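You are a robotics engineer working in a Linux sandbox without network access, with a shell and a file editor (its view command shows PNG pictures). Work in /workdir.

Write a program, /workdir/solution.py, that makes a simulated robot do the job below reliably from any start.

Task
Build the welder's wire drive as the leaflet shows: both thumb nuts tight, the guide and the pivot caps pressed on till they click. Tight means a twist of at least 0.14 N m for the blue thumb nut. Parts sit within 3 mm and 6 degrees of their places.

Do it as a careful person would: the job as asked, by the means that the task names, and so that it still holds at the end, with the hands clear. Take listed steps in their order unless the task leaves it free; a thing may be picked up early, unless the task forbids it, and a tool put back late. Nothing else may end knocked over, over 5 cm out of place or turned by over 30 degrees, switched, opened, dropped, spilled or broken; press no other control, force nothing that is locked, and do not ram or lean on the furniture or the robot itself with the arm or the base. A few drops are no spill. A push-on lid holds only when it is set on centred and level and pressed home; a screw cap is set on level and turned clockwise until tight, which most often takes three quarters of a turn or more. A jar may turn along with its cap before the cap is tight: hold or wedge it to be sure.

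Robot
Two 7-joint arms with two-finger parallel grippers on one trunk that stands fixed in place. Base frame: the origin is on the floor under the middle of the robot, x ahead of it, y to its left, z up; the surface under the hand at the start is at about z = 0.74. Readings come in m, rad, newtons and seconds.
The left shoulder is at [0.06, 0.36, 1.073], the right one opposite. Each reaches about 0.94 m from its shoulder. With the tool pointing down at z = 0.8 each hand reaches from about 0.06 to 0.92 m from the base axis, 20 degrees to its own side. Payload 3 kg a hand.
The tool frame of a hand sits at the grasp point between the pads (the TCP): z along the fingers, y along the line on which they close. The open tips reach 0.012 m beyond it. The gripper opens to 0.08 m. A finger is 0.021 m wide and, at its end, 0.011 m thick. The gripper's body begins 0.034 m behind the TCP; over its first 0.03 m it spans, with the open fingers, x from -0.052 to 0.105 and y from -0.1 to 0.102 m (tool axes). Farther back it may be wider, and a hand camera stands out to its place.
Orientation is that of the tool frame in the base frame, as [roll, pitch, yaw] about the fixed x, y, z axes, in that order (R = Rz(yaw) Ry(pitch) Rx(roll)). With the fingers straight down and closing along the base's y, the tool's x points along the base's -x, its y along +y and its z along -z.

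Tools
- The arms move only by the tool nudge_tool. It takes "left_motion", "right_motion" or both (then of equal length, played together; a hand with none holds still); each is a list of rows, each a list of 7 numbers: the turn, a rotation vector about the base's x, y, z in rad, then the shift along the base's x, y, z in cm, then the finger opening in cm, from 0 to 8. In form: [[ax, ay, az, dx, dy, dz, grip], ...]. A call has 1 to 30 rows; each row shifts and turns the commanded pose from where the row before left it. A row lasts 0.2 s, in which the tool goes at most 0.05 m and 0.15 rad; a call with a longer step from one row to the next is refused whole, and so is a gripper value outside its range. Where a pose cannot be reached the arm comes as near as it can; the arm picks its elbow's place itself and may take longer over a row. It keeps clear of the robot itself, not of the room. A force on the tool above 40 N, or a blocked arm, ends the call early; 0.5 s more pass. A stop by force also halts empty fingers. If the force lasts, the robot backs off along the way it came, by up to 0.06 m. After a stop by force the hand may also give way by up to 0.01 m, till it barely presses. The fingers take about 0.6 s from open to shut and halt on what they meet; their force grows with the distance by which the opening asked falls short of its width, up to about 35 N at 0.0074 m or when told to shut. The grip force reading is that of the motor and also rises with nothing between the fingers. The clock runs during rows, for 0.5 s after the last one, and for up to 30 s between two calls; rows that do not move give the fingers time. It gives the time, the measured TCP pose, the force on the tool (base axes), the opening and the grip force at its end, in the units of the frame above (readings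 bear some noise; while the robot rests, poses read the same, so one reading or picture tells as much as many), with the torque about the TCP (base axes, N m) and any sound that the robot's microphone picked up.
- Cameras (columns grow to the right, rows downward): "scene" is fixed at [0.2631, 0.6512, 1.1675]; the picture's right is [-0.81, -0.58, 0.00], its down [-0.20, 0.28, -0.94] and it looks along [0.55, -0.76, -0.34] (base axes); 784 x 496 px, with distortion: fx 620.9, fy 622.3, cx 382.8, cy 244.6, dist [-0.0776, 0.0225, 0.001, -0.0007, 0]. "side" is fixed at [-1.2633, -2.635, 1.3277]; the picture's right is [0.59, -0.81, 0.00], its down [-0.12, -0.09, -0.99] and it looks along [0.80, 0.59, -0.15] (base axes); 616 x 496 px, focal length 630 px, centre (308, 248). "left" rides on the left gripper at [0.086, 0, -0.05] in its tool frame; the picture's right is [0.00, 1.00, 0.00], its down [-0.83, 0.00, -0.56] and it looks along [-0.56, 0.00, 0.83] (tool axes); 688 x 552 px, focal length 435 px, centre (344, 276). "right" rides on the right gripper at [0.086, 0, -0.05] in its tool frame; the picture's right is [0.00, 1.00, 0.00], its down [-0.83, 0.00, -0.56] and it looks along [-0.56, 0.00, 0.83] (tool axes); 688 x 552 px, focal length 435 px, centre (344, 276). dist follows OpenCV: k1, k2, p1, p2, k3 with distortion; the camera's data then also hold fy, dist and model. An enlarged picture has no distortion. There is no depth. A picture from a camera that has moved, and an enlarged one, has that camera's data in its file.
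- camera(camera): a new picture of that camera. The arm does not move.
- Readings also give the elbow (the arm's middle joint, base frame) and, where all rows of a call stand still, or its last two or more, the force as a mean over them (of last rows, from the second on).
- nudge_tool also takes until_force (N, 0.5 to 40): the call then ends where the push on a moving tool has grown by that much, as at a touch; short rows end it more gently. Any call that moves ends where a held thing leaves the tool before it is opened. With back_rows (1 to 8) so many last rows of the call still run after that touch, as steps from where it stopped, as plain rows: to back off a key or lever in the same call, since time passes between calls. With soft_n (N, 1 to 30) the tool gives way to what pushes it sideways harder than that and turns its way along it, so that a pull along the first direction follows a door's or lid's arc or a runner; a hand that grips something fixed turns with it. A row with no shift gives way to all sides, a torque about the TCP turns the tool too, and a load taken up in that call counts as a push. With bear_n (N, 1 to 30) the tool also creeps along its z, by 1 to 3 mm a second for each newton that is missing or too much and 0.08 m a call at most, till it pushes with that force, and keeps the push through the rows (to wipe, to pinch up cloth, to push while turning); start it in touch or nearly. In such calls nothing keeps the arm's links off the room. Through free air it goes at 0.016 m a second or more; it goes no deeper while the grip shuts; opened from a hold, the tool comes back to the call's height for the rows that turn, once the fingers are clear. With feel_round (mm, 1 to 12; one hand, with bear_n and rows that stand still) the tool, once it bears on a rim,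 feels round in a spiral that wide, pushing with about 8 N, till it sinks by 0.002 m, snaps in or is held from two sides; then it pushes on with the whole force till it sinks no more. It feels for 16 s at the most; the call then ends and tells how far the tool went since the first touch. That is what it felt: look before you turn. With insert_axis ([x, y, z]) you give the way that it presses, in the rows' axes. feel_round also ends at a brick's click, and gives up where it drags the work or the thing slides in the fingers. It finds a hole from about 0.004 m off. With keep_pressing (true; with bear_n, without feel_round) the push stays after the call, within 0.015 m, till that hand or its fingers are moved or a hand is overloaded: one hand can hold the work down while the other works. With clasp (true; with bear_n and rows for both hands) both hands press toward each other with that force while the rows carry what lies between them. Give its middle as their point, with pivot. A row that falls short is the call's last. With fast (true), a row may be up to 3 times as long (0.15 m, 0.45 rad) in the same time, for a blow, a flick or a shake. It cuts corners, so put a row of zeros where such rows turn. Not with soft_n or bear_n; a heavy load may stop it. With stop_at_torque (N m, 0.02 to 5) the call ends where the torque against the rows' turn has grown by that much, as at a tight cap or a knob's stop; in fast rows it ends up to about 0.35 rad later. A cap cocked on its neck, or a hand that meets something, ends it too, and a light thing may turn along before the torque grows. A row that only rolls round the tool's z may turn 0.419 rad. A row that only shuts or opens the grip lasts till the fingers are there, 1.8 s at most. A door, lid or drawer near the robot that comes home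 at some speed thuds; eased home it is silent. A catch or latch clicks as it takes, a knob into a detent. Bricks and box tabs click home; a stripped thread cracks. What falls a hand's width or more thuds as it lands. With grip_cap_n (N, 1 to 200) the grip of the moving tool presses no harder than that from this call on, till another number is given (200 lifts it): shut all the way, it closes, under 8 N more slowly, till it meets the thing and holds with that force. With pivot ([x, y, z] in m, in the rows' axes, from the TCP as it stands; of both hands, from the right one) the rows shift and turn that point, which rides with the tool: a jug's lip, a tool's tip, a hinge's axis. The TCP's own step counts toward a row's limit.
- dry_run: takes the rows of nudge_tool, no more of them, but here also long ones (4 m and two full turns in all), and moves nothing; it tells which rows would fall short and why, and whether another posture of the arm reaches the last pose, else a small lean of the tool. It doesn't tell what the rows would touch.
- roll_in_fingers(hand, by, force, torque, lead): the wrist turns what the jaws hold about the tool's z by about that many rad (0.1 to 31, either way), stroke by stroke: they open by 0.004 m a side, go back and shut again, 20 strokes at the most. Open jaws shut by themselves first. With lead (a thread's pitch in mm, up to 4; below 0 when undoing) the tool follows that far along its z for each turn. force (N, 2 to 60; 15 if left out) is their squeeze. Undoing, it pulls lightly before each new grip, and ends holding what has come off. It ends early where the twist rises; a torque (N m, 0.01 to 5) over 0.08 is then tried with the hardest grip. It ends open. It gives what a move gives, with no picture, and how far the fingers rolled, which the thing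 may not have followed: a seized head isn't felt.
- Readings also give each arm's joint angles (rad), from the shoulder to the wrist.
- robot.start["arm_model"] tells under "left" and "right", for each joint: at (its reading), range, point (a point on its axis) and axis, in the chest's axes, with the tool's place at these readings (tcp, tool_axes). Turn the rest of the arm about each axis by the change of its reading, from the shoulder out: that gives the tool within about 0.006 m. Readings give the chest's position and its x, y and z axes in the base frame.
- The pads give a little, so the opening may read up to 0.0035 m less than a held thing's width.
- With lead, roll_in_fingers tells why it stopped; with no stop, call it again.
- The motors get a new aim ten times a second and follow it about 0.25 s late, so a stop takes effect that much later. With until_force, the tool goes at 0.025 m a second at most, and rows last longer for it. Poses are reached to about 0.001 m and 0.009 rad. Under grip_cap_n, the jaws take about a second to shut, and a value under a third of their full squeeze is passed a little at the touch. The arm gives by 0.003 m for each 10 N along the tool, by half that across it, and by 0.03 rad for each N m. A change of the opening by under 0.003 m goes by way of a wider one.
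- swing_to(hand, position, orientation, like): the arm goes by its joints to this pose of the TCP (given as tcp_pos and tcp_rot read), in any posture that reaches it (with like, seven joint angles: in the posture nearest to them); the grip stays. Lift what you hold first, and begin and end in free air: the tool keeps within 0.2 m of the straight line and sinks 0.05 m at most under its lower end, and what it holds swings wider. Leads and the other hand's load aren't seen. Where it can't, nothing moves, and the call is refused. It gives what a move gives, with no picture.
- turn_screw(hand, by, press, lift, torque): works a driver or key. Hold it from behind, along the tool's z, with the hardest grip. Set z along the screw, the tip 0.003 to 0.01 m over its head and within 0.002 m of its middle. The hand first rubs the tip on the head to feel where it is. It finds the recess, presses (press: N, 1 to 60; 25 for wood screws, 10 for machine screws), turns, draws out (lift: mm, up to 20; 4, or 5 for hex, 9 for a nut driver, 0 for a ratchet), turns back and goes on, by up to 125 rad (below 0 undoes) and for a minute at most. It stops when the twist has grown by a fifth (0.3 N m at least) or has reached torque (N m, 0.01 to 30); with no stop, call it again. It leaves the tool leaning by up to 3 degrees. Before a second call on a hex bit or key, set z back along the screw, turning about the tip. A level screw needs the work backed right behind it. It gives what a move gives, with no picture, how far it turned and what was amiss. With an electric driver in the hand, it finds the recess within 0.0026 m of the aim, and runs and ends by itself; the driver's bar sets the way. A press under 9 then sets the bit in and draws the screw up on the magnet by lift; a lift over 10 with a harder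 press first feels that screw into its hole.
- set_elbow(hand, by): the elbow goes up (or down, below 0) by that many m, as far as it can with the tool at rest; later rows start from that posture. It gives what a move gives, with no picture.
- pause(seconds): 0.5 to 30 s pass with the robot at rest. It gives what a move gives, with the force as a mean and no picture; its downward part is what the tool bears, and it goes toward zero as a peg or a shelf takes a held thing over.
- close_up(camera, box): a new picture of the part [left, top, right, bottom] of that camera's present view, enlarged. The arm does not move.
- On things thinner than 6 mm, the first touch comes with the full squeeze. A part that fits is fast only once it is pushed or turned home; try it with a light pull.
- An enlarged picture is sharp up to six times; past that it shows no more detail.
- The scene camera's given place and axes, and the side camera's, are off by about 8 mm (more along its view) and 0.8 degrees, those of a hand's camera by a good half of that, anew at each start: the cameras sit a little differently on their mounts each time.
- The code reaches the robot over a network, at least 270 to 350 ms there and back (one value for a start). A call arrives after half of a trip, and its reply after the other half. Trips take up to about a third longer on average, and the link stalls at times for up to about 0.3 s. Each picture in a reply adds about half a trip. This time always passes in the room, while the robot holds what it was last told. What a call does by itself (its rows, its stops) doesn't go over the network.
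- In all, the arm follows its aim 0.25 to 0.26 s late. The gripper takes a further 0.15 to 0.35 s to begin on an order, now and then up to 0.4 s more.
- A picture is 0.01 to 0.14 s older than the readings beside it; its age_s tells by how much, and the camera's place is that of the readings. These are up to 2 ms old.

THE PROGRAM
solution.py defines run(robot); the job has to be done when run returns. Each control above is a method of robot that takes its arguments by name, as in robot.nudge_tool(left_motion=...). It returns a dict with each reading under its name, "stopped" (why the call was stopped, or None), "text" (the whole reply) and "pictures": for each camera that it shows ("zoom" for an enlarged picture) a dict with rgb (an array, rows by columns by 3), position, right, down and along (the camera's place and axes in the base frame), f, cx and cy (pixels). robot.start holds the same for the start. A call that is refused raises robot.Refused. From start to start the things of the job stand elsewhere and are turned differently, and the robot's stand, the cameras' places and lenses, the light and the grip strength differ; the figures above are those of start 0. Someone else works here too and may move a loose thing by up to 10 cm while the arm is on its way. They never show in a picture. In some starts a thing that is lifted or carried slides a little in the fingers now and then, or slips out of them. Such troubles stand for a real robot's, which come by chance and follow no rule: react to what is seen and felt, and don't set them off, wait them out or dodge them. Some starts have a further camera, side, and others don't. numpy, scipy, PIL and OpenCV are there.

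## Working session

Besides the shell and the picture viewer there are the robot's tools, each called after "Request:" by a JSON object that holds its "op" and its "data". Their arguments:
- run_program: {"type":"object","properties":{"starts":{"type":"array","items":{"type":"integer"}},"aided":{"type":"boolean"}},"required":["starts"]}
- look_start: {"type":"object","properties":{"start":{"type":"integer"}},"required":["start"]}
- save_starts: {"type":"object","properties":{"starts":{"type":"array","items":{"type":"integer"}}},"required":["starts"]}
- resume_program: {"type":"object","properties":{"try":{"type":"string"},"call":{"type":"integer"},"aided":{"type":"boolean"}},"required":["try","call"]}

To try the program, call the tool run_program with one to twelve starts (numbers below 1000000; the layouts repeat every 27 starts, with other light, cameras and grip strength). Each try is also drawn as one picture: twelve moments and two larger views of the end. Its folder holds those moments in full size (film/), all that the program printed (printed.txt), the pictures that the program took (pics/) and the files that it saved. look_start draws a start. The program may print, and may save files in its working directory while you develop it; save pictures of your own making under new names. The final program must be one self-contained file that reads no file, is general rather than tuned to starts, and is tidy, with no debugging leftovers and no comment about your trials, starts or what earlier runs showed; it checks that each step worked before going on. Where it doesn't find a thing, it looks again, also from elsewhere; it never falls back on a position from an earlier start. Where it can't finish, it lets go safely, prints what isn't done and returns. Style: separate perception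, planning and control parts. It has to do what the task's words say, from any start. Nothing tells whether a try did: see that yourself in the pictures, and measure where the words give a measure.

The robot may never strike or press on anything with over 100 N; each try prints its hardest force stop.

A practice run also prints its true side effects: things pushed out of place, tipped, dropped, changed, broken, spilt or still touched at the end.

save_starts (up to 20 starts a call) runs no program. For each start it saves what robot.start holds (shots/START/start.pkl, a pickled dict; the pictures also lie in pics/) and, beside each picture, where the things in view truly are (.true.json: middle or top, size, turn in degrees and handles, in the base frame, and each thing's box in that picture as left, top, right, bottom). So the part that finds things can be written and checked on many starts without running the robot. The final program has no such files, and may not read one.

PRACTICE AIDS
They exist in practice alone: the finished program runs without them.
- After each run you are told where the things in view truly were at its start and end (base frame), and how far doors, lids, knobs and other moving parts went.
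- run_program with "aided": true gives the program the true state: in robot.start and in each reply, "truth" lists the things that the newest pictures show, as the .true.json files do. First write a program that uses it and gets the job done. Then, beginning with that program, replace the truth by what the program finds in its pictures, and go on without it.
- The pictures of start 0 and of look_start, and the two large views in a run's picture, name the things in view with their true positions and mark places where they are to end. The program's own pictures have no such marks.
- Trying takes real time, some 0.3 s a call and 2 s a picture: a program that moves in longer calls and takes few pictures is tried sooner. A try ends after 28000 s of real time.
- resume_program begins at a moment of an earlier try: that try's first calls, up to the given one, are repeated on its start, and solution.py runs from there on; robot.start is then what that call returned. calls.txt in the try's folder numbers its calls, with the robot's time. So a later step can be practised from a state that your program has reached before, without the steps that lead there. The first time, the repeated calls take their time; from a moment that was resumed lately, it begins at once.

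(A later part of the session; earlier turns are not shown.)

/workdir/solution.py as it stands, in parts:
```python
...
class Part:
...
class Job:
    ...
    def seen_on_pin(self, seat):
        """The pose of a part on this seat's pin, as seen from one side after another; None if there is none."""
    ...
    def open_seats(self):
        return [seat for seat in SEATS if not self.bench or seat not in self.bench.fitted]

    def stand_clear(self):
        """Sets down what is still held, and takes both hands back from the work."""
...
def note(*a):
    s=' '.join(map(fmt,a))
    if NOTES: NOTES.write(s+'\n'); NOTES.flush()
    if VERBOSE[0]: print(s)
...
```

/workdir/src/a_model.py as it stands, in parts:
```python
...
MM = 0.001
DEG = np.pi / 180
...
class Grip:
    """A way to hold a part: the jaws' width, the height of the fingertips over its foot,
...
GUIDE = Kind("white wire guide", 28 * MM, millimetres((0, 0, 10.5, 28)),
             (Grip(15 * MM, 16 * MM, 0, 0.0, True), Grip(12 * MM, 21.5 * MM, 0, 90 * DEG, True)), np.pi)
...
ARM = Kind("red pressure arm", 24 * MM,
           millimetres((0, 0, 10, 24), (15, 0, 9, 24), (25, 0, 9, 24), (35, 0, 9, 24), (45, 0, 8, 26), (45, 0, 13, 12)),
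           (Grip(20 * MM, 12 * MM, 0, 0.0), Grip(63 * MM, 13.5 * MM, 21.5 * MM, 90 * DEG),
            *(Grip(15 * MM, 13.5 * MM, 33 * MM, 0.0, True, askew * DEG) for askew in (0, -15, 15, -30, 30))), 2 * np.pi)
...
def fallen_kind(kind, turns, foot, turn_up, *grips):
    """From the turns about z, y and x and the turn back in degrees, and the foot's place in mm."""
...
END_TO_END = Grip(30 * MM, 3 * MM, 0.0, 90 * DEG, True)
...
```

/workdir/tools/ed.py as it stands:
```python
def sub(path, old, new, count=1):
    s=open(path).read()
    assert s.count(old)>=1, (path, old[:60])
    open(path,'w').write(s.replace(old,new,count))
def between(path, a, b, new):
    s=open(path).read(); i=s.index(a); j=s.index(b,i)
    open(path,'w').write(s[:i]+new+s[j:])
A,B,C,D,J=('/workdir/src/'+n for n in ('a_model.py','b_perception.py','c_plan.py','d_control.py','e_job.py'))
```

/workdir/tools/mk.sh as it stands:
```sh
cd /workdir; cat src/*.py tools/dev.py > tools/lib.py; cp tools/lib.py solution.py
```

```bash
cd /workdir && sed -n 1,300p src/e_job.py
```

```text
# ======================================================================================
# The job
# ======================================================================================

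# Viewpoints as (distance, turn from the arm's bearing, lean).
PLATE_VIEWS = ((0.28, 0, 0), (0.21, 80, 0), (0.24, -50, 0), (0.20, -115, -10), (0.27, -180, -30), (0.22, -180, -5))
BOARD_VIEWS = ((0.34, 0, -12), (0.23, -70, 0), (0.23, 85, 0), (0.26, 175, -25))
EXAMINING_VIEWS = ((70, 0), (0, -28), (-70, 0))
SEARCH_POINTS = ((0.72, 0.26), (0.72, 0.08), (0.72, 0.42), (0.62, 0.2), (0.82, 0.2))
FARTHEST_PART = 0.92
NUT_TORQUE = 0.2
MESHING_SWING = 11 * DEG
MOST_TRIES = 14


class Job:
    def __init__(self, robot):
        self.robot = robot
        self.hands = {side: Hand(robot, side) for side in SHOULDER}
        self.builder = self.helper = self.at_work = self.bench = None

    @property
    def travel_z(self):
        return (self.bench.plate.pos[2] if self.bench else TABLE_Z + PLATE_HEIGHT) + 96 * MM

    def go(self, hand, pose, opening=None):
        """Takes a hand over a pose, once the other one is out of its way."""
        for other in self.hands.values():
            if other is not hand and norm(other.pos - park_pose(other.side).pos) > 0.03:
                other.travel(park_pose(other.side), self.travel_z)
        self.at_work = hand
        hand.travel(pose.at_least(self.travel_z), self.travel_z, opening)

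    def view_of(self, hand, point, distance, turn, lean):
        self.go(hand, viewpoint(hand.side, point, distance, turn * DEG, lean * DEG))
        return hand.look()

    def views_round(self, sides):
        """Pictures of the table from one place after another."""
        for x, y in SEARCH_POINTS:
            for side in sides:
                point = np.array([x, y * np.sign(SHOULDER[side][1]), TABLE_Z])
                yield self.view_of(self.hands[side], point, 0.38, 0, -10)

    def first_views(self, sides):
        for side in sides:
            yield View(self.robot.start["pictures"][side], self.hands[side].mount)
        yield from self.views_round(sides)

    # ---- finding things

    def survey_plate(self):
        """Finds the plate, and calibrates the camera of the hand that is nearer to it."""
        z = TABLE_Z + PLATE_HEIGHT
        for view in self.first_views(("left", "right")):
            plate, _ = find_plate(view, z, [], 9 * MM)
            if plate is None:
                continue
            self.builder, self.helper = sorted(self.hands.values(), key=lambda hand: norm(SHOULDER[hand.side] - plate.pos))
            sightings = []
            for place in PLATE_VIEWS:
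                view = self.view_of(self.builder, plate.pos, *place)
                seen, screws = find_plate(view, z, [], 12 * MM)
                if seen and norm(seen.pos - plate.pos) > 25 * MM:
                    plate, sightings = seen, []
                sightings += [(view.picture, screws)] * bool(seen)
            if len(sightings) >= 4:
                mount, plate, residual = calibrate_on_plate(sightings, plate)
                note("calibrated", mount[:3] / MM, mount[3:] / DEG, plate.pos / MM, plate.yaw / DEG, residual)
                if residual < 0.6:
                    self.builder.mount, self.bench = mount, Bench(plate)
                    return
        raise Setback("the drive plate wasn't found")

    def survey_board(self):
        """Finds the board with its parts, and calibrates the helper's camera on them."""
        z, bench = self.bench.table_z + BOARD_HEIGHT, self.bench
        for view in self.first_views((self.helper.side, self.builder.side)):
            board, _ = find_board(view, z)
            for _ in range(3 if board else 0):
                view = self.view_of(self.helper, board.pos, *BOARD_VIEWS[0])
                bench.board, whole = find_board(view, z)
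                board = bench.board or board
                if whole:
                    parts = find_parts(view, grid_round(board.pos, 0.17, 1.2 * MM), bench.unfitted())
                    views = [view] + [self.view_of(self.helper, board.pos, *place) for place in BOARD_VIEWS[1:]]
                    mount, residual = calibrate_on_parts([view.picture for view in views], parts)
                    note("calibrated", mount[:3] / MM, mount[3:] / DEG, len(parts), residual)
                    if residual < 0.8:
                        self.helper.mount = mount
                        for view in views[::3]:
                            self.take_stock(View(view.picture, mount), untouched=True)
                        return
        raise Setback("the parts board wasn't found")

    def take_stock(self, view, untouched=False):
        """Brings the list of loose parts up to date with what this picture shows. A part that turns
        up off the board, or may have fallen over, is looked at from close by."""
        bench = self.bench
        board, whole = find_board(view, bench.board.pos[2])
        if whole and (untouched or norm(board.pos - bench.board.pos) > 15 * MM):
            bench.board = board
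        places = bench.on_surface(grid_round(bench.corners().mean(axis=0), 0.38, 1.2 * MM))
        distance = np.minimum(*(norm(places[:, :2] - shoulder[:2]) for shoulder in SHOULDER.values()))
        places = places[(distance < FARTHEST_PART) & (places[:, 0] < bench.far_edge + 50 * MM)]
        fitted = [Part(seat.kind, seat.on(bench.plate)) for seat in bench.fitted]
        seen = find_parts(view, places, bench.unfitted(), fitted)
        unseen = [known for known in bench.loose if not any(known.is_at(part) for part in seen)]
        for part in seen:
            may_lie = not untouched and any(kind.standing is part.kind for kind in FALLEN)
            if not bench.knows(part) and (may_lie or abs(part.pose.pos[2] - bench.board.pos[2]) > MM):
                part = self.examine(part)
            if part:
                bench.enter(part, unseen)
        fallen = [kind for kind in FALLEN if kind.standing in bench.missing() and not untouched]
        for part in find_parts(view, places[view.clear_of_fingers(places)], fallen, fitted + bench.loose):
            if part.kind.standing in bench.missing() and (part := self.examine(part)):
                bench.enter(part, [])
        note("stock", bench)

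    def examine(self, part):
        """The part as it shows from close by and from three sides, or None if it is none."""
        middle, views = part.pose.place(part.kind.middle), []
        hand = min(self.hands.values(), key=lambda hand: norm(SHOULDER[hand.side] - middle))
        for turn, lean in EXAMINING_VIEWS:
            self.go(hand, viewpoint(hand.side, middle, 0.2, turn * DEG, lean * DEG))
            views.append(hand.zoom_on(part.kind, part.pose, 28 * MM))
        return identify(views, [kind for kind in LOOKS if kind.standing is part.kind.standing], middle)

    def search_parts(self):
        """Looks for the missing parts: first where a hand was last at work, then all over the table."""
        bench, hand = self.bench, self.at_work
        spot = bench.on_surface(hand.pos)
        views = chain((self.view_of(hand, spot, 0.27, turn, 0) for turn in (0, 80)),
                      (self.view_of(self.helper, bench.board.pos, 0.38, *place[1:]) for place in BOARD_VIEWS[:2]),
                      (self.view_of(self.builder, bench.plate.pos, 0.32, *place[1:]) for place in PLATE_VIEWS[:4]),
                      self.views_round([self.builder.side]), self.views_round([self.helper.side]))
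        for view in views:
            self.take_stock(view)
            if not bench.missing():
                return

    def measure_plate(self, view):
        """Takes the plate's pose from its screws in this picture; tells whether that could be done."""
        bench = self.bench
        plate, screws = find_plate(view, bench.plate.pos[2], bench.fitted, 1.5 * MM, bench.plate)
        if not plate or (plate_shift(plate, bench.plate) > 6 * MM and len(screws) < 3):
            return False
        note("plate", (plate.pos - bench.plate.pos) / MM, wrap(plate.yaw - bench.plate.yaw) / DEG)
        bench.plate = plate
        return True

    def follow_plate(self):
        """Measures the plate again from where the builder is, or else from elsewhere."""
        hand, middle = self.builder, self.bench.plate.pos
        views = chain([hand.look()], (self.view_of(hand, middle, far + 0.04, *place) for far, *place in PLATE_VIEWS),
                      self.views_round([hand.side]))
        if not any(self.measure_plate(view) for view in views):
            raise Setback("the drive plate isn't where it was")

    def look_for(self, hand, part, strictness):
        """The part's pose as the hand over it sees it; a setback if it has moved."""
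        kind, known = part.kind, part.pose
        seen = locate(hand.zoom_on(kind, known, 16 * MM), kind, known, 12 * MM, strictness=strictness)
        if seen and norm(seen.pos - known.pos) < 4 * MM and abs(seen.yaw - known.yaw) < 6 * DEG:
            return seen
        self.bench.loose.remove(part)
        if seen and self.bench.is_on_pin(part):
            self.bench.loose.append(Part(kind, seen))
        raise Setback(f"the {kind.name} isn't where it was")

    # ---- taking and setting down

    def take(self, plan):
        """Grips a part as planned, after a look from above and another from close by."""
        hand, part, grip = self.hands[plan.side], plan.part, plan.grip
        self.go(hand, plan.pick, grip.opening)
        seen = self.look_for(hand, part, 0.9)
        goal = grip_pose(seen, grip, plan.pick.yaw + seen.yaw - part.pose.yaw, plan.pick.lean)
        part.pose = seen
        self.bench.failed_picks.append(goal)
        if hand.lower(goal.raised(GUIDE.height + 10 * MM - grip.tips), force=5, slow=0):
            self.bench.loose.remove(part)
            raise Setback(f"the hand met something over the {part.kind.name}")
        if not part.kind.fall:
            self.look_for(hand, part, 0.5)
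        self.bench.loose.remove(part)
        if hand.lower(goal, force=5, slow=0) and hand.pos[2] > goal.pos[2] + 3 * MM:
            raise Setback(f"the fingers met something beside the {part.kind.name}")
        hand.set_opening(0.0)
        if not hand.holds(grip):
            hand.set_opening(grip.opening)
            raise Setback(f"the {part.kind.name} wasn't gripped well")
        self.bench.failed_picks.pop()
        view = hand.zoom_on(part.kind, seen, 10 * MM)
        hand.hold, hand.last_seen, hand.clicked = Hold.of(part, grip, hand.pose), (view, hand.pose), False
        note("hold", hand.hold.within.pos / MM, hand.hold.within.yaw / DEG)

    def check_hold(self, hand):
        """Looks at the held part again, and allows for how far it has slid in the fingers."""
        hold = hand.hold
        if not hand.holds(hold.grip):
            raise Setback(f"the {hold.kind.name} has left the fingers")
        view = hand.zoom_on(hold.kind, hold.part_at(hand.pose), 10 * MM)
        sunk, pitch, match = slide_in_hand(hold, *hand.last_seen, view)
        note("slide", sunk / MM, pitch / DEG, match)
        if abs(sunk) > 0.6 * MM:
            hold.within, hand.last_seen = hold.within.raised(-sunk), (view, hand.pose)
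        if match < 0.25 or abs(pitch) > 5 * DEG:
            raise Setback(f"the {hold.kind.name} has turned in the fingers")

    def carry(self, hand, goal):
        """Brings the held part over the place where the hand is to set it down."""
        path = plan_carry(hand.side, self.bench, hand.hold, hand.pose, goal)
        note("path", [int(pose.pos[2] / MM) for pose in path])
        hand.go_along([(path[0], 15 * MM)] + [(pose, 25 * MM) for pose in path[1:]])

    def let_go(self, hand):
        hand.set_opening(replace(hand.hold.grip, askew=0.0).opening)
        hand.hold = None
        hand.travel(hand.pose.at_least(self.travel_z), self.travel_z)

    def set_down(self, hand, goal):
        """Lowers the held part till it stands, and lets go of it."""
        hold = hand.hold
        hand.lower(goal.raised(-3 * MM), force=3, slow=12 * MM)
        part = Part(hold.kind, hold.part_at(hand.pose))
        note("set down", (hand.pos - goal.pos) / MM)
        if not self.bench.is_on_pin(part):
            part.pose.pos = self.bench.on_surface(part.pose.pos)
        self.bench.loose.append(part)
        self.let_go(hand)

    def stage(self, plan):
        """Sets a part down where the builder can take it better."""
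        hand = self.hands[plan.side]
        self.take(plan)
        self.carry(hand, hand.hold.tool_at(plan.target, plan.place.yaw))
        self.check_hold(hand)
        self.set_down(hand, hand.hold.tool_at(plan.target, plan.place.yaw))

    def tip_up(self, plan):
        """Tips a fallen part back toward its foot and lets go of it; the next look shows how it stands."""
        hand, over = self.hands[plan.side], plan.place.raised(TIPPING_ROOM)
        self.take(plan)
        self.carry(hand, replace(over, lean=plan.pick.lean))
        hand.go_along([(replace(over, lean=plan.pick.lean), 15 * MM), (over, 15 * MM)])
        hand.lower(plan.place.raised(-5 * MM), force=2.5, slow=15 * MM)
        note("tipped", (hand.pos - plan.place.pos) / MM, hand.pose.lean / DEG)
        self.let_go(hand)

    def empty_hands(self):
        """Puts what a hand still holds back where it was taken from."""
        for hand in self.hands.values():
            if hand.hold and hand.opening > 6 * MM:
                rise = passing_height(self.bench, hand.hold, hand.pose) - hand.pos[2]
                if rise > 5 * MM and hand.lift(rise, force=10):
                    self.bench.loose.append(Part(hand.hold.kind, hand.hold.part_at(hand.pose)))
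                    self.let_go(hand)
                else:
                    self.carry(hand, hand.hold.taken_at)
                    self.set_down(hand, hand.hold.taken_at)
            hand.hold = None

    # ---- fitting

    def height(self, seat):
        """How far the held part is over its seat."""
        return self.builder.hold.part_at(self.builder.pose).pos[2] - seat.on(self.bench.plate).pos[2]

    def draw_plate_near(self):
        """Draws the plate by a shaft toward the builder, if some seat is beyond its reach."""
        hand, bench = self.builder, self.bench
        if plan := plan_pull(hand.side, bench):
            self.go(hand, plan[0], SHAFT_GRIP.opening)
            self.follow_plate()
        if plan := plan_pull(hand.side, bench):
            pose, shift = plan
            note("PULL", pose.pos / MM, pose.yaw / DEG, pose.lean / DEG, shift / MM)
            self.go(hand, pose, SHAFT_GRIP.opening)
            if not hand.lower(pose, force=5, slow=0):
                hand.set_opening(0.0)
                if hand.holds(SHAFT_GRIP):
                    hand.follow([(pose.shifted(shift), 3 * MM)], until_force=33)
                    bench.plate = Pose(bench.plate.pos + (hand.pos - pose.pos) * LEVEL, bench.plate.yaw)
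                hand.set_opening(SHAFT_GRIP.opening)
            self.go(hand, hand.pose)
            self.follow_plate()

    def aim_at(self, seat, plan):
        """Brings the held part over its seat, as the plate shows from there; gives the hand's yaw."""
        hand, bench = self.builder, self.bench
        self.carry(hand, hand.hold.tool_at(plan.target, plan.place.yaw))
        view = hand.look()
        note("platescore", plate_score(view, bench.plate, bench.fitted))
        in_place = self.measure_plate(view) or is_plate_at(view, bench.plate, bench.fitted)
        if not in_place or norm(seat.on(bench.plate).pos - plan.target.pos) > 8 * MM:
            self.empty_hands()
```

```bash
cd /workdir && sed -n 300,560p src/e_job.py; cat tools/e.sh; cat tools/dev.py
```

```text
            self.empty_hands()
            self.go(hand, viewpoint(hand.side, bench.plate.pos, 0.32, 0.0, 0.0))
            self.follow_plate()
            raise Setback("the drive plate has moved")
        self.check_hold(hand)
        return hand.hold.tool_at(seat.on(bench.plate), plan.place.yaw).yaw

    def fit(self, seat, plan):
        """Takes a part and fits it. One that sticks on its pin, or has slipped off over it, is let go and looked at."""
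        hand = self.builder
        self.take(plan)
        try:
            self.put_on(seat, self.aim_at(seat, plan))
            finished = True
        except Setback:
            if not self.is_left_at(seat):
                raise
            finished = seat.kind not in FASTENED
        self.let_go(hand)
        self.follow_plate()
        self.check_seat(seat, finished)

    def put_on(self, seat, yaw):
        if seat.kind is NUT:
            self.screw_on(seat, yaw)
        elif seat.kind in SNAPPING:
            self.slide_on(seat, yaw, seat.pin_length - 2.5 * MM)
            self.press_home(seat)
        else:
            self.slide_on(seat, yaw, SEATED)

    def is_left_at(self, seat):
        hand = self.builder
        if not hand.hold or norm((hand.hold.part_at(hand.pose).pos - seat.on(self.bench.plate).pos) * LEVEL) > 8 * MM:
            return False
        return not hand.holds(hand.hold.grip) or (seat.kind not in FASTENED and self.height(seat) < seat.pin_length - ENGAGED)

    def seen_on_pin(self, seat):
        """The pose of a part on this seat's pin, as seen from one side after another; None if there is none."""
        hand, target, pose = self.builder, seat.on(self.bench.plate), None
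        for turn in (None, 80, -50):
            if turn:
                self.go(hand, viewpoint(hand.side, target.pos, 0.2, turn * DEG, 0.0))
            seen = find_on_pin(hand.zoom_on(seat.kind, target, 15 * MM), seat, self.bench.plate)
            note("SEEN", seat.kind, seen and (seen.pos - target.pos)[2] / MM, seen and (seen.yaw - target.yaw) / DEG)
            pose = seen or pose
            if seen and is_seated(seen, target):
                break
        return pose

    def check_seat(self, seat, finished):
        """Sees that a part stays on its seat without the hand. One that is only halfway on counts as loose."""
        bench, pose = self.bench, self.seen_on_pin(seat)
        if pose is None:
            raise Setback(f"the {seat} isn't on its pin")
        if not (finished and is_seated(pose, seat.on(bench.plate))):
            bench.loose.append(Part(seat.kind, pose))
            raise Setback(f"the {seat} isn't down on its seat")
        bench.fitted.append(seat)

    def slide_on(self, seat, yaw, deep_enough):
        """Lowers the held part over its pin. It feels for the pin, or turns the part past what it rests on."""
        hand, kind, target, swing = self.builder, seat.kind, seat.on(self.bench.plate), 0.0

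        def is_down():
            return self.height(seat) < deep_enough or hand.clicked

        for attempt in range(8):
            goal = hand.hold.tool_at(replace(target, yaw=target.yaw + swing), yaw).raised(-3 * MM)
            hand.lower(goal, force=4, slow=seat.pin_length + 7 * MM)
            if not is_down() and self.height(seat) < seat.pin_length - ENGAGED:
                note("harder", self.height(seat) / MM)
                hand.work_down(goal, MESHING_SWING * (kind is PINION), force=9)
            if not hand.holds(hand.hold.grip) or (attempt in (1, 4) and not is_down()):
                self.check_hold(hand)
            height = self.height(seat)
            note("height", height / MM, "off", (hand.hold.part_at(hand.pose).pos - seat.on(self.bench.plate).pos)[:2] / MM)
            if is_down():
                return
            if kind is PINION and height < 13 * MM:
                yaw += MESHING_SWING * (-1) ** attempt
                hand.lift(8 * MM, force=15)
            elif kind is ARM and height < 14 * MM:
                on_stop_pin = height < 9.5 * MM
                swing = np.clip(swing + 3 * DEG * np.sign(seat.x) * (1 if on_stop_pin else -1), -6 * DEG, 6 * DEG)
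                hand.lift(5 * MM, force=15)
            else:
                hand.play(STILL * 5, bear_n=10, feel_round=3 + attempt // 2, insert_axis=[0, 0, -1])
                note("height", self.height(seat) / MM, "off", (hand.hold.part_at(hand.pose).pos - seat.on(self.bench.plate).pos)[:2] / MM)
                if is_down():
                    return
                if self.height(seat) < height - 2 * MM:
                    target.pos[:2] = hand.hold.part_at(hand.pose).pos[:2]
                else:
                    hand.lift(6 * MM, force=15)
        raise Setback(f"the {seat} won't go down")

    def press_home(self, seat):
        """Presses harder and harder till the part clicks; without a click it has to stand a light pull."""
        hand = self.builder
        for force in (16, 23, 30):
            if not hand.clicked:
                hand.follow([(hand.pose.raised(-self.height(seat) - 16 * MM), 1.6 * MM)], until_force=force)
                note("pressed", self.height(seat) / MM)
        if not hand.clicked and not (self.height(seat) < SEATED and self.stands_a_pull()):
            raise Setback(f"the {seat} won't click")

    def stands_a_pull(self):
        hand = self.builder
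        return hand.follow([(hand.pose.raised(5 * MM), 0.3 * MM)], until_force=3) and hand.holds(hand.hold.grip)

    def screw_on(self, seat, yaw):
        """Turns the held nut down its stud, stroke by stroke, and tightens it."""
        hand, axis = self.builder, seat.on(self.bench.plate)
        grip, lean, thread = hand.hold.grip, hand.hold.taken_at.lean, seat.pin_length
        hand.lower(hand.hold.tool_at(axis, yaw).raised(thread - 5 * MM), force=3, slow=10 * MM)
        note("height", self.height(seat) / MM, "off", (hand.hold.part_at(hand.pose).pos - axis.pos)[:2] / MM)
        high, low = turning_range(hand.side, axis, grip, lean, self.bench.obstacles())
        note("range", high / DEG, low / DEG)
        turned = 0.0
        while turned * THREAD_PITCH / (2 * np.pi) < 1.7 * thread:
            if not hand.holds(grip):
                raise Setback("the thumb nut has left the fingers")
            start = hand.pose
            stopped = hand.twist(low - start.yaw, THREAD_PITCH, stop_at_torque=0.15, bear_n=3)
            turned += max(start.yaw - hand.pose.yaw, 0.3)
            note("turned", turned / DEG, self.height(seat) / MM, "off", (hand.pos - axis.pos)[:2] / MM)
            if stopped and self.tighten():
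                if turned * THREAD_PITCH / (2 * np.pi) > 0.5 * thread:
                    return
                break
            strain = 0.15 * MM * np.array(hand.reading("contact_force"))
            axis.pos[:2] += 0.6 * (hand.hold.part_at(hand.pose).pos + strain - axis.pos)[:2]
            nut = axis.raised(max(0.0, thread - turned * THREAD_PITCH / (2 * np.pi)))
            self.grip_anew(nut, high)
        self.unscrew(axis, turned, high, low)
        raise Setback(f"the {seat} won't screw down")

    def grip_anew(self, nut, yaw):
        """Opens the fingers, swings the hand round the nut to this yaw and grips it again."""
        hand, hold = self.builder, self.builder.hold
        hand.set_opening(hold.grip.opening)
        goal = grip_pose(nut, hold.grip, yaw, hold.taken_at.lean)
        if abs(goal.lean) < 2 * DEG:
            hand.twist(yaw - hand.pose.yaw, 0.0)
        hand.follow([(goal, 5 * MM)])
        hand.set_opening(0.0)
        hold.within = Hold.of(Part(NUT, nut), hold.grip, hand.pose).within

    def tighten(self):
        """Twists the nut on in small steps; tells whether it comes to bear the full torque at rest."""
        hand, torques = self.builder, []
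        for _ in range(30):
            hand.twist(-0.03, THREAD_PITCH, settle=2)
            torques.append(hand.reading("moment")[2])
            note("torque", torques[-1], hand.pose.yaw / DEG)
            if sum(torques[-3:]) / 3 > NUT_TORQUE or torques[-1] > 1.35 * NUT_TORQUE:
                return True
        return False

    def unscrew(self, axis, angle, high, low):
        hand = self.builder
        for _ in range(int(np.ceil(min(angle, 4 * np.pi) / (high - low))) + 1):
            self.grip_anew(hand.hold.part_at(hand.pose), low)
            hand.twist(high - low, THREAD_PITCH, stop_at_torque=0.5)

    # ---- the whole job

    def next_move(self, seat):
        """The next transfer for this seat. A part that has fallen over, or onto the plate, goes first."""
        bench = self.bench
        parts = [part for part in bench.loose if part.kind.standing is seat.kind]
        astray = [part for part in parts if part.kind.fall or part.pose.pos[2] > bench.plate.pos[2] - MM]
        return (plan_next_move(self.builder.side, bench, seat, astray)
                or plan_next_move(self.builder.side, bench, seat, parts))

    def build(self, seat):
        """Brings a part to its seat; after a setback it looks again and starts anew."""
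        trouble = None
        for _ in range(MOST_TRIES):
            try:
                self.empty_hands()
                if self.bench.missing():
                    self.search_parts()
                plan = self.next_move(seat)
                note("PLAN", seat.kind, plan)
                if plan is None:
                    break
                if plan.to_seat:
                    return self.fit(seat, plan)
                if plan.target:
                    self.stage(plan)
                else:
                    self.tip_up(plan)
            except Setback as setback:
                note("SETBACK", setback)
                trouble = setback
        raise Setback(trouble or f"no hand can take a {seat.kind.name}")

    def mind_pop(self):
        """A part that was heard to pop off has to be fitted again."""
        hand, bench = self.builder, self.bench
        snapped = [seat for seat in bench.fitted if seat.kind in SNAPPING]
        if hand.popped_at is not None and snapped:
            seat = min(snapped, key=lambda seat: norm(seat.on(bench.plate).pos - hand.popped_at))
            bench.fitted.remove(seat)
            if pose := self.seen_on_pin(seat):
                bench.loose.append(Part(seat.kind, pose))
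        hand.popped_at = None

    def build_all(self):
        for _ in range(len(SEATS) + 3):
            for seat in self.open_seats()[:1]:
                self.build(seat)
                self.mind_pop()

    def open_seats(self):
        return [seat for seat in SEATS if not self.bench or seat not in self.bench.fitted]

    def stand_clear(self):
        """Sets down what is still held, and takes both hands back from the work."""
        with suppress(Setback):
            self.empty_hands()
        for hand in self.hands.values():
            with suppress(Setback):
                if hand.hold:
                    self.set_down(hand, hand.pose.raised(self.bench.table_z - hand.hold.part_at(hand.pose).pos[2]))
                hand.travel(park_pose(hand.side), self.travel_z)


def run(robot):
    job = Job(robot)
    try:
        job.survey_plate()
        job.survey_board()
        job.draw_plate_near()
        job.build_all()
    except Setback as setback:
        print("Stopped:", setback)
    job.stand_clear()
    for seat in job.open_seats():
        print("Not done:", seat)
#!/bin/sh
# events only
for f in runs/$1_start*/notes.txt; do echo "== $f $(head -2 $(dirname $f)/printed.txt | tr '\n' ';' | cut -c1-120)"; awk '/^PLAN/{k=$2 " " substr($3,1,1) $12; pl=$0; sub(/.* at /,"",pl); if(d){print "     next: " k " " pl; d=0}} /^play.*held thing left/{match($0,/p\[[^]]*\]/); print "  DROP " k " " pl " stop " substr($0,RSTART,RLENGTH) " line " NR; d=1; next} /^SETBACK/&&!/held thing left/{print "  " k ": " $0 " line " NR; d=1} /heard: (pop|crack)/{print "  POP/CRACK line " NR} /^RIGHT/{print}' $f | tr -s ' ' | cut -c1-170; done


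import pickle, os, time, sys
np.set_printoptions(precision=2,suppress=True,linewidth=250)
NOTES=open('notes.txt','w') if not os.environ.get('NO_NOTES') else None
VERBOSE=[False]
def fmt(a):
    if isinstance(a,Kind): return a.name.split()[-1]+(f'F{FALLEN.index(a)}' if a.fall else '')
    if isinstance(a,(float,np.floating)): return f'{a:.2f}'
    if isinstance(a,Transfer): return f'{a.side} cost {a.cost:.1f} w{a.grip.width*1000:.0f} askew {a.grip.askew/DEG:.0f} seat {a.to_seat} lean {a.pick.lean/DEG:.0f} yaw {a.pick.yaw/DEG:.0f}->{a.place.yaw/DEG:.0f} at {np.round(a.pick.pos*1000)} to {np.round((a.target or a.place).pos*1000)} {fmt(a.part.kind) if a.part.kind.fall else str()} {str() if a.target else a.place.lean/DEG}'
    if isinstance(a,Bench): return f'board {np.round(a.board.pos*1000)} n={len(a.loose)} missing {[fmt(k) for k in a.missing()]} '+' '.join(f'{fmt(p.kind)}{np.round(p.pose.pos*1000)}' for p in a.loose)
    if isinstance(a,Hand):
        r=a.reply; ks=[l[:260] for l in r['text'].split('\n') if not l.startswith(('left_','right_','chest','time_s','left joints','right joints'))]
        return f"{a.side[0]} t{r.get('time_s')} p{np.round(a.pos*1000,1)} y{a.pose.yaw/DEG:.0f} F{a.reading('contact_force')} M{a.reading('moment')} o{a.opening*1000:.1f} g{a.reading('grasp_force')} "+' '.join(ks)
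    return str(a)
def note(*a):
    s=' '.join(map(fmt,a))
    if NOTES: NOTES.write(s+'\n'); NOTES.flush()
    if VERBOSE[0]: print(s)
def true_parts(truth):
    out=[]
    for t in truth:
        for k in LOOKS:
            if k.name==t['name']:
                p=Pose(np.array([*t['centre'][:2],t['foot_top_z'][0]]),t['yaw']*DEG)
                if k is ARM: p=Pose(p.place([-0.024,0,0]),p.yaw)
                out.append(Part(k,p))
    return out
def true_plate(truth):
    t=[t for t in truth if t['name']=='drive plate'][0]
    p=Pose(np.array([*t['centre'][:2],0.786]),t['yaw']*DEG); return Pose(p.place([0,-0.028,0]),p.yaw)
def true_bench(th):
    tb=[t for t in th if 'board' in t['name']][0]
    return Bench(true_plate(th),Pose(np.array([*tb['centre'][:2],0.76]),tb['yaw']*DEG),true_parts(th))
_dev=Hand.developed; NPIC=[0]
def _developed(self,picture):
    NPIC[0]+=1; note('pic',NPIC[0],self.side); return _dev(self,picture)
Hand.developed=_developed
```

```bash
cd /workdir && ls runs/027_start309; grep -n -i "force" runs/027_start309/notes.txt | grep -v "until_force\|as asked" | head -20; grep -n -i "40 N\|above 40\|overload" runs/027_start309/notes.txt | cut -c1-400 | head; cat runs/027_start309/printed.txt
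```

```text
calls.txt
film
film.png
notes.txt
pics
printed.txt
solution.py
328:play l t273.4 p[638.2 276.2 844.6] y90 F[-2.3, -0.7, -2.4] M[-0.01, -0.09, -0.03] o24.4 g40.6 stops so far: 1, the hardest at 40 N stopped in row 8 (left hand): the force on the tool passed its limit at 40 N (the readings are from after the stop); the commanded pose is now the measured one {'until_force': 3} [-0.81 -0.64  5.57]
331:play l t277.9 p[638.4 276.2 843.8] y-199 F[-1.5, 0.1, 3.0] M[-0.08, 0.05, -0.02] o24.4 g40.2 stops so far: 1, the hardest at 40 N {'stop_at_torque': 0.15, 'bear_n': 3} [0.2 0.  0. ]
333:play l t279.6 p[638.2 275.8 842.6] y-198 F[0.7, 0.2, 0.4] M[0.01, 0.0, -0.01] o35.4 g0.1 stops so far: 1, the hardest at 40 N {} [-0.2 -0.4 -1.2]
334:play l t284.1 p[637.9 276.3 842.2] y97 F[-0.4, 0.6, 0.0] M[-0.01, -0.01, -0.02] o35.4 g0.1 stops so far: 1, the hardest at 40 N {} [-0.44  0.22 -1.24]
335:play l t285.2 p[638.4 276.6 842.4] y96 F[0.4, -0.2, -0.2] M[-0.02, 0.01, 0.01] o35.4 g0.1 stops so far: 1, the hardest at 40 N {} [ 0.16 -0.13 -1.07]
336:play l t286.6 p[638.3 276.6 843.3] y96 F[0.8, 0.1, 2.2] M[0.03, 0.01, 0.0] o24.4 g40.1 stops so far: 1, the hardest at 40 N {} [ 0.01 -0.09  0.15]
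337:play l t291.1 p[637.7 276.4 842.4] y-199 F[-2.8, 0.4, 2.4] M[-0.05, 0.01, 0.0] o24.2 g39.8 stops so far: 1, the hardest at 40 N {'stop_at_torque': 0.15, 'bear_n': 3} [-0.59 -0.26  0.02]
339:play l t293.0 p[637.7 276.4 842.4] y-199 F[0.2, -0.3, -0.5] M[-0.03, -0.02, 0.02] o35.3 g0.1 stops so far: 1, the hardest at 40 N {} [0. 0. 0.]
340:play l t297.5 p[638.6 276.6 841.8] y97 F[0.6, 0.8, 0.9] M[0.0, -0.02, 0.03] o35.3 g0.1 stops so far: 1, the hardest at 40 N {} [ 0.9  0.2 -0.6]
341:play l t298.6 p[638.4 276.6 841.9] y97 F[0.6, -0.5, 1.4] M[-0.02, 0.0, 0.0] o35.3 g0.1 stops so far: 1, the hardest at 40 N {} [ 0.82  0.01 -0.75]
```

```bash
cd /workdir && sed -n 312,333p runs/027_start309/notes.txt | cut -c1-260; grep -n "" runs/027_start309/calls.txt | sed -n 1,5p | cut -c1-200
```

```text
pic 53 left
locate nut 0.71 [0.8 0.8 0. ]
play l t259.4 p[699.5 -20.8 810. ] y70 F[-0.5, 0.4, -0.4] M[0.0, 0.0, 0.02] o34.8 g0.1  {'until_force': 5} [ 0.29  0.26 -0.24]
pic 54 left
locate nut 0.69 [0. 0. 0.]
play l t262.1 p[698.7 -21.4 784. ] y70 F[0.1, 0.9, -0.3] M[0.0, 0.01, -0.02] o34.8 g0.1  {'until_force': 5} [-0.47 -0.29 -0.24]
play l t263.6 p[698.9 -21.4 784.3] y70 F[0.3, 0.6, 1.0] M[0.01, 0.01, 0.0] o24.4 g39.9  {} [-0.13 -0.2   0.13]
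pic 55 left
hold [  0.47  -0.   -23.79] -69.82
path [797, 797, 797, 797, 797, 797, 797, 797, 797, 797, 797, 811, 823, 844, 851, 857, 857, 857]
play l t269.3 p[639.1 277.3 856.3] y90 F[-0.7, 0.1, 0.5] M[0.0, -0.01, -0.01] o24.4 g40.1  {} [ 0.09  0.49 -0.8 ]
pic 56 left
platescore 0.38
plate score 0.15 []
pic 57 left
slide 0.00 0.00 0.84
play l t273.4 p[638.2 276.2 844.6] y90 F[-2.3, -0.7, -2.4] M[-0.01, -0.09, -0.03] o24.4 g40.6 stops so far: 1, the hardest at 40 N stopped in row 8 (left hand): the force on the tool passed its limit at 40 N (the readings are from after the stop); the commande
height 6.57 off [-0.81 -0.64]
range 96.55 -198.45
play l t277.9 p[638.4 276.2 843.8] y-199 F[-1.5, 0.1, 3.0] M[-0.08, 0.05, -0.02] o24.4 g40.2 stops so far: 1, the hardest at 40 N {'stop_at_torque': 0.15, 'bear_n': 3} [0.2 0.  0. ]
turned 288.90 5.77 off [-0.61 -1.11]
play l t279.6 p[638.2 275.8 842.6] y-198 F[0.7, 0.2, 0.4] M[0.01, 0.0, -0.01] o35.4 g0.1 stops so far: 1, the hardest at 40 N {} [-0.2 -0.4 -1.2]
1:1 2.2 s nudge_tool
2:2 4.4 s nudge_tool
3:3 4.8 s camera
4:4 8.7 s nudge_tool
5:5 9.1 s camera
```

```bash
cd /workdir && for f in runs/0{14,15,16,20,21,25,27}_start*/notes.txt; do grep -H -n "passed its limit" $f | cut -c1-330; done
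```

```text
runs/025_start270/notes.txt:650:play r t728.5 p[756.4 -35.1 796.5] y79 F[0.2, 0.3, 2.2] M[0.02, -0.04, 0.0] o19.7 g0.1 stops so far: 1, the hardest at 40 N stopped in row 13 (right hand): the force on the tool passed its limit at 40 N (the readings are from after the stop); the commanded pose is now the measured one {} [127.8  -
runs/025_start270/notes.txt:651:SETBACK the right hand was stopped on its way: stopped in row 13 (right hand): the force on the tool passed its limit at 40 N (the readings are from after the stop); the commanded pose is now the measured one
runs/027_start309/notes.txt:328:play l t273.4 p[638.2 276.2 844.6] y90 F[-2.3, -0.7, -2.4] M[-0.01, -0.09, -0.03] o24.4 g40.6 stops so far: 1, the hardest at 40 N stopped in row 8 (left hand): the force on the tool passed its limit at 40 N (the readings are from after the stop); the commanded pose is now the measured one {'until
```

```bash
cd /workdir && cp -r src old/src_027 && grep -l "plate has moved\|plate isn't where" runs/*/notes.txt; python3 -c "import pyflakes; print('pyflakes')"; python3 - <<'E'
import sys; sys.path.insert(0,'tools')
from ed import *
sub(J,'''            bench.fitted.remove(seat)
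            if pose := self.seen_on_pin(seat):
                bench.loose.append(Part(seat.kind, pose))
''','''            bench.fitted.remove(seat)
            with suppress(Setback):
                if pose := self.seen_on_pin(seat):
                    bench.loose.append(Part(seat.kind, pose))
''')
sub(J,'''        print("Stopped:", setback)
    job.stand_clear()
    for seat in job.open_seats():
        print("Not done:", seat)
''','''        print("Stopped:", setback)
    finally:
        job.stand_clear()
        for seat in job.open_seats():
            print("Not done:", seat)
''')
E
cat > tools/final.py <<'E'
"""src without the note lines -> final/solution.py, with a check for unused names."""
import ast, glob, os, re, collections
text = ''.join(open(f).read() for f in sorted(glob.glob('src/*.py')))
text = ''.join(l for l in text.splitlines(True) if not re.match(r'\s*note\(', l))
assert 'note(' not in text
os.makedirs('final', exist_ok=True); open('final/solution.py', 'w').write(text)
tree = ast.parse(text)
loads = collections.Counter()
for n in ast.walk(tree):
    if isinstance(n, ast.Name) and isinstance(n.ctx, ast.Load): loads[n.id] += 1
    if isinstance(n, ast.Attribute) and isinstance(n.ctx, ast.Load): loads[n.attr] += 1
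defs = set()
for n in ast.walk(tree):
    if isinstance(n, (ast.FunctionDef, ast.ClassDef)): defs.add(n.name)
    if isinstance(n, ast.Name) and isinstance(n.ctx, ast.Store): defs.add(n.id)
    if isinstance(n, ast.Attribute) and isinstance(n.ctx, ast.Store): defs.add(n.attr)
    if isinstance(n, (ast.Import, ast.ImportFrom)): defs |= {a.asname or a.name for a in n.names}
print('unused anywhere:', sorted(d for d in defs if not loads[d] and not d.startswith('_')))
for f in ast.walk(tree):
    if isinstance(f, ast.FunctionDef):
        st = {n.id for n in ast.walk(f) if isinstance(n, ast.Name) and isinstance(n.ctx, ast.Store)} | {a.arg for a in f.args.args}
        ld = {n.id for n in ast.walk(f) if isinstance(n, ast.Name) and isinstance(n.ctx, ast.Load)}
        if st - ld - {'_', 'self'}: print('unused in', f.name, st - ld - {'_', 'self'})
L = text.splitlines()
print(len(L), 'lines; over 120 columns:', [i + 1 for i, l in enumerate(L) if len(l) > 120])
E
python3 tools/final.py; sh tools/mk.sh
```

```text
runs/020_start212/notes.txt
runs/021_start253/notes.txt
unused anywhere: ['run']
unused in unscrew {'axis'}
1901 lines; over 120 columns: [209, 210, 211, 216, 375, 738, 867, 1101, 1110, 1118, 1142, 1185, 1194, 1269, 1338, 1441, 1704]Traceback (most recent call last):
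  File "<string>", line 1, in <module>
    import pyflakes; print('pyflakes')
    ^^^^^^^^^^^^^^^
ModuleNotFoundError: No module named 'pyflakes'
```

```bash
cd /workdir && grep -n -B12 -A8 "plate has moved\|plate isn't where" runs/020_start212/notes.txt runs/021_start253/notes.txt | cut -c1-240 | sed 's/runs.0//'; awk 'length>120{print FILENAME":"FNR": "$0}' src/*.py | grep -v "note("
```

```text
20_start212/notes.txt-172-platescore 0.03
20_start212/notes.txt-173-plate score 0.15 []
20_start212/notes.txt-174-path [845, 849, 849, 849, 826, 823, 811, 811, 808, 800, 785, 785, 785, 785, 785, 785, 785]
20_start212/notes.txt-175-play l t115.8 p[707.   17.3 786.3] y20 F[-0.9, 0.1, -0.5] M[0.02, 0.01, -0.02] o46.2 g32.4  {} [ 0.4 -0.3  0.4]
20_start212/notes.txt-176-play l t118.2 p[706.8  17.1 775.9] y20 F[0.3, 0.0, -1.0] M[0.03, 0.03, 0.03] o46.2 g31.7 stopped in row 8 (left hand): the force on the tool changed by as much as was asked; the commanded pose now lies on the
20_start212/notes.txt-177-set down [ 0.2 -0.5  0. ]
20_start212/notes.txt-178-play l t119.7 p[706.9  18.3 775.8] y20 F[0.4, 1.2, 0.0] M[0.01, -0.02, 0.01] o56.3 g0.0  {} [ 0.1  1.2 -0.1]
20_start212/notes.txt-179-play l t122.1 p[706.1  19.5 882. ] y20 F[0.6, -0.1, -1.0] M[-0.01, -0.01, 0.03] o56.3 g0.1  {} [-0.8   1.2  -0.33]
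20_start212/notes.txt-180-play l t125.3 p[569.9 311.3 999.1] y-6 F[0.9, 0.8, 0.0] M[-0.02, -0.01, 0.02] o56.3 g0.1  {} [-0.27 -0.04 -1.47]
20_start212/notes.txt-181-pic 22 left
20_start212/notes.txt-182-plate score 4 [0, 1, 2, 3]
20_start212/notes.txt-183-plate [-0.15  1.01  0.  ] -0.20
20_start212/notes.txt:184:SETBACK the drive plate has moved
20_start212/notes.txt-185-PLAN gear left cost 0.8 w48 askew 0 seat True lean 0 yaw 20->20 at [707.  17. 775.] to [633. 311. 786.]  
20_start212/notes.txt-186-play l t129.1 p[706.9  15.9 882.5] y20 F[0.5, 0.2, 0.0] M[0.02, -0.02, 0.01] o56.3 g0.1  {} [-0.2  -1.38  0.2 ]
20_start212/notes.txt-187-pic 23 left
20_start212/notes.txt-188-locate gear 0.68 [-0.8  0.8  0. ]
20_start212/notes.txt-189-play l t131.4 p[708.   16.4 809.9] y20 F[-0.8, 0.3, 0.1] M[0.03, -0.01, -0.02] o56.3 g0.0  {} [ 1.79 -1.44 -0.4 ]
20_start212/notes.txt-190-pic 24 left
20_start212/notes.txt-191-locate gear 0.59 [0. 0. 0.]
20_start212/notes.txt-192-play l t134.3 p[706.3  18.6 776.1] y20 F[0.1, 0.5, -1.4] M[0.01, 0.03, 0.02] o56.3 g0.0  {'until_force': 5} [0.15 0.8  1.3 ]
--
21_start253/notes.txt-147-platescore 0.04
21_start253/notes.txt-148-plate score 0.15 []
21_start253/notes.txt-149-path [844, 844, 848, 848, 848, 848, 848, 848, 836, 811, 811, 811, 784, 784, 784, 784, 784, 784, 784]
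21_start253/notes.txt-150-play l t80.6 p[731.9  26.3 785. ] y10 F[0.4, 0.1, -0.6] M[0.01, 0.01, 0.01] o46.6 g37.9  {} [ 1.27 -0.67  0.13]
21_start253/notes.txt-151-play l t83.0 p[731.5  26.8 774.4] y10 F[0.1, -0.2, -0.1] M[0.04, 0.02, 0.01] o46.6 g38.1 stopped in row 8 (left hand): the force on the tool changed by as much as was asked; the commanded pose now lies on the
21_start253/notes.txt-152-set down [ 0.87 -0.17 -0.47]
21_start253/notes.txt-153-play l t84.7 p[731.5  26.8 774.4] y10 F[-0.6, -0.1, 0.1] M[-0.01, -0.04, 0.02] o56.5 g0.1  {} [0. 0. 0.]
21_start253/notes.txt-154-play l t87.1 p[730.6  24.9 882.9] y10 F[-0.1, -0.1, 0.0] M[0.0, -0.01, -0.01] o56.5 g0.1  {} [-0.9 -1.9  0.7]
21_start253/notes.txt-155-play l t90.3 p[662.2 341.1 997. ] y-1 F[0.0, -0.4, 0.3] M[-0.03, -0.03, 0.0] o56.5 g0.1  {} [-0.87 -0.48 -3.44]
21_start253/notes.txt-156-pic 15 left
21_start253/notes.txt-157-plate score 4 [0, 1, 2, 3]
21_start253/notes.txt-158-plate [0.05 0.37 0.  ] 0.02
21_start253/notes.txt:159:SETBACK the drive plate has moved
21_start253/notes.txt-160-PLAN gear left cost 0.7 w48 askew 0 seat True lean 0 yaw 10->10 at [654.   9. 775.] to [779. 361. 786.]  
21_start253/notes.txt-161-play l t94.0 p[653.8  11.  880.1] y10 F[0.3, 0.2, -0.6] M[0.0, 0.02, -0.02] o56.5 g0.0  {} [ 0.3   1.75 -2.07]
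21_start253/notes.txt-162-pic 16 left
21_start253/notes.txt-163-locate gear 0.70 [-1.6  0.8  0. ]
21_start253/notes.txt-164-play l t96.2 p[650.2   9.5 809.8] y10 F[0.3, 0.2, 0.5] M[-0.01, 0.04, 0.0] o56.5 g0.0  {} [-1.71 -0.61 -0.36]
21_start253/notes.txt-165-pic 17 left
21_start253/notes.txt-166-locate gear 0.63 [0. 0. 0.]
21_start253/notes.txt-167-play l t99.1 p[651.1   9.9 775.1] y10 F[0.0, 0.2, 0.5] M[0.02, 0.02, 0.02] o56.5 g0.1  {'until_force': 5} [-0.85 -0.29  0.4 ]
src/a_model.py:209: GUIDES_ON_TUBE = (fallen_kind(GUIDE, (0, 73.5, 0), (-13.4, 0, 5.2), 66, Grip(15 * MM, 4 * MM, 11 * MM, 0.0, True), END_TO_END),
src/a_model.py:210:                   fallen_kind(GUIDE, (0, 112, 0), (-13, 0, 15.6), 40, Grip(15 * MM, 3 * MM, 8 * MM, 0.0, True), END_TO_END))
src/a_model.py:211: GUIDE_ON_SIDE = fallen_kind(GUIDE, (90, 90, 0), (-14, 0, 7.5), 76, Grip(12 * MM, 2 * MM, 18 * MM, 0.0, True), END_TO_END)
src/a_model.py:216:                      for tilt, slope, x, z, turn_up, span in ((90, 3.8, -18, 10, 66, 25), (112, -2.5, -19.5, 18.4, 35, 28)))
src/a_model.py:375:         return np.concatenate([placed_bulk(PLATE_BULK, self.plate), placed_bulk(BOARD_BULK, self.board), *fitted, *loose])
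src/b_perception.py:332:             for _, second_score in chain(*(search(other, kind, places, yaws=yaws, glints=1) for other in views if other is not view)):
src/b_perception.py:464:     pieces += [flanks([x, y, 0.4 * top], [x, y, 0.9 * top], radius, eye, 5) for x, y, radius, top in np.array(PLATE_PINS) / MM]
src/c_plan.py:189:                 yield side, grip, pose, cost + rank + abs(lean) / (16 * DEG) + max(0.0, LEANS.min() - lean + turn_up) / (8 * DEG)
src/c_plan.py:198:     for (side, grip, pick_pose, pick_cost), (rank, spot) in product(picks, enumerate(free_spots(bench, part) if picks else ())):
src/c_plan.py:206:             cost = pick_cost + 0.1 * rank + max(0.0, 2 * GOOD_CLEARANCE - gap) / (4 * MM) + 0.1 * abs(place.yaw - pick_pose.yaw)
src/c_plan.py:230:                     staging = plan_transfer(side, bench, part, part.pose, pose, False, (least - cost - onward.cost) / 0.4)
src/c_plan.py:273:         poses.append(within_reach(side, pose.shifted((middle - hold.part_at(pose).place(hold.kind.middle)) * LEVEL), 2 * MM))
src/c_plan.py:282:     lack = max(REACH_MARGIN - reach_to_spare(side, grip_pose(seat.on(plate), seat.kind.grips[0], 0, 0)) for seat in SEATS)
src/d_control.py:54:         motion = [[*map(float, turn), *map(float, 100 * shift), float(100 * self.opening_asked)] for turn, shift in rows]
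src/d_control.py:124:         legs = [(replace(goal.raised(height), yaw=goal.yaw + swing * (-1) ** k), 2 * MM) for k, height in enumerate(heights)]
src/e_job.py:61:             self.builder, self.helper = sorted(self.hands.values(), key=lambda hand: norm(SHOULDER[hand.side] - plate.pos))
src/e_job.py:335:         return not hand.holds(hand.hold.grip) or (seat.kind not in FASTENED and self.height(seat) < seat.pin_length - ENGAGED)
```

```bash
cd /workdir && python3 - <<'E'
import sys; sys.path.insert(0,'tools')
from ed import *
between(A,'END_TO_END = Grip','def propped_disc','''END_TO_END = Grip(30 * MM, 3 * MM, 0.0, 90 * DEG, True)
GUIDES_ON_TUBE = (
    fallen_kind(GUIDE, (0, 73.5, 0), (-13.4, 0, 5.2), 66, Grip(15 * MM, 4 * MM, 11 * MM, 0.0, True), END_TO_END),
    fallen_kind(GUIDE, (0, 112, 0), (-13, 0, 15.6), 40, Grip(15 * MM, 3 * MM, 8 * MM, 0.0, True), END_TO_END))
GUIDE_ON_SIDE = fallen_kind(
    GUIDE, (90, 90, 0), (-14, 0, 7.5), 76, Grip(12 * MM, 2 * MM, 18 * MM, 0.0, True), END_TO_END)
ARMS_ON_SIDE = tuple(
    fallen_kind(ARM, (90 * sign, tilt, slope * sign), (x, -21.5 * sign, z), turn_up,
                Grip(63 * MM, 2 * MM, (x + 26.5) * MM, 0.0),
                Grip(span * MM, 6 * MM, (x + 11.5) * MM, 90 * DEG, True, aside=-21.5 * sign * MM))
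    for sign in (-1, 1)
    for tilt, slope, x, z, turn_up, span in ((90, 3.8, -18, 10, 66, 25), (112, -2.5, -19.5, 18.4, 35, 28)))


''')
E
sed -n 200,232p src/a_model.py; cat tools/ed.py
```

```text
    """From the turns about z, y and x and the turn back in degrees, and the foot's place in mm."""
    fall = Fall(kind, Rotation.from_euler("zyx", turns, degrees=True).as_matrix(), np.array(foot) * MM, turn_up * DEG)
    balls = [(fall.foot + fall.axes @ [x, y, z], radius) for x, y, radius, top in kind.bulk
             for z in (min(radius, top / 2), max(top - radius, top / 2))]
    bulk = tuple((x, y, radius, z + radius) for (x, y, z), radius in balls)
    return Kind(f"fallen {kind.name}", max(row[3] for row in bulk), bulk, grips, 2 * np.pi, fall)


END_TO_END = Grip(30 * MM, 3 * MM, 0.0, 90 * DEG, True)
GUIDES_ON_TUBE = (
    fallen_kind(GUIDE, (0, 73.5, 0), (-13.4, 0, 5.2), 66, Grip(15 * MM, 4 * MM, 11 * MM, 0.0, True), END_TO_END),
    fallen_kind(GUIDE, (0, 112, 0), (-13, 0, 15.6), 40, Grip(15 * MM, 3 * MM, 8 * MM, 0.0, True), END_TO_END))
GUIDE_ON_SIDE = fallen_kind(
    GUIDE, (90, 90, 0), (-14, 0, 7.5), 76, Grip(12 * MM, 2 * MM, 18 * MM, 0.0, True), END_TO_END)
ARMS_ON_SIDE = tuple(
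    fallen_kind(ARM, (90 * sign, tilt, slope * sign), (x, -21.5 * sign, z), turn_up,
                Grip(63 * MM, 2 * MM, (x + 26.5) * MM, 0.0),
                Grip(span * MM, 6 * MM, (x + 11.5) * MM, 90 * DEG, True, aside=-21.5 * sign * MM))
    for sign in (-1, 1)
    for tilt, slope, x, z, turn_up, span in ((90, 3.8, -18, 10, 66, 25), (112, -2.5, -19.5, 18.4, 35, 28)))


def propped_disc(kind, tilt):
    """A wheel that lies with one side up on something. It falls flat when it is set down anew."""
    radius, thickness = np.array(kind.bulk[0][2:]) / MM
    sin, cos = np.sin(tilt * DEG), np.cos(tilt * DEG)
    width, tips = 2 * radius * MM, max(3, radius * sin + thickness / 2 * cos - 9) * MM
    grips = [Grip(width, tips, offset * MM, 0.0) for offset in (3, 8, 12)] + [Grip(width, 3 * MM)] * (tilt < 30)
    return fallen_kind(kind, (0, tilt, 0), (-thickness / 2 * sin, 0, radius * sin), 0, *grips)


PROPPED = tuple(propped_disc(kind, tilt) for kind in (GEAR, PINION, ROLL) for tilt in range(17, 60, 10))
FALLEN = (*GUIDES_ON_TUBE, GUIDE_ON_SIDE, *ARMS_ON_SIDE, *PROPPED)
def sub(path, old, new, count=1):
    s=open(path).read()
    assert s.count(old)>=1, (path, old[:60])
    open(path,'w').write(s.replace(old,new,count))
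def between(path, a, b, new):
    s=open(path).read(); i=s.index(a); j=s.index(b,i)
    open(path,'w').write(s[:i]+new+s[j:])
A,B,C,D,J=('/workdir/src/'+n for n in ('a_model.py','b_perception.py','c_plan.py','d_control.py','e_job.py'))
```

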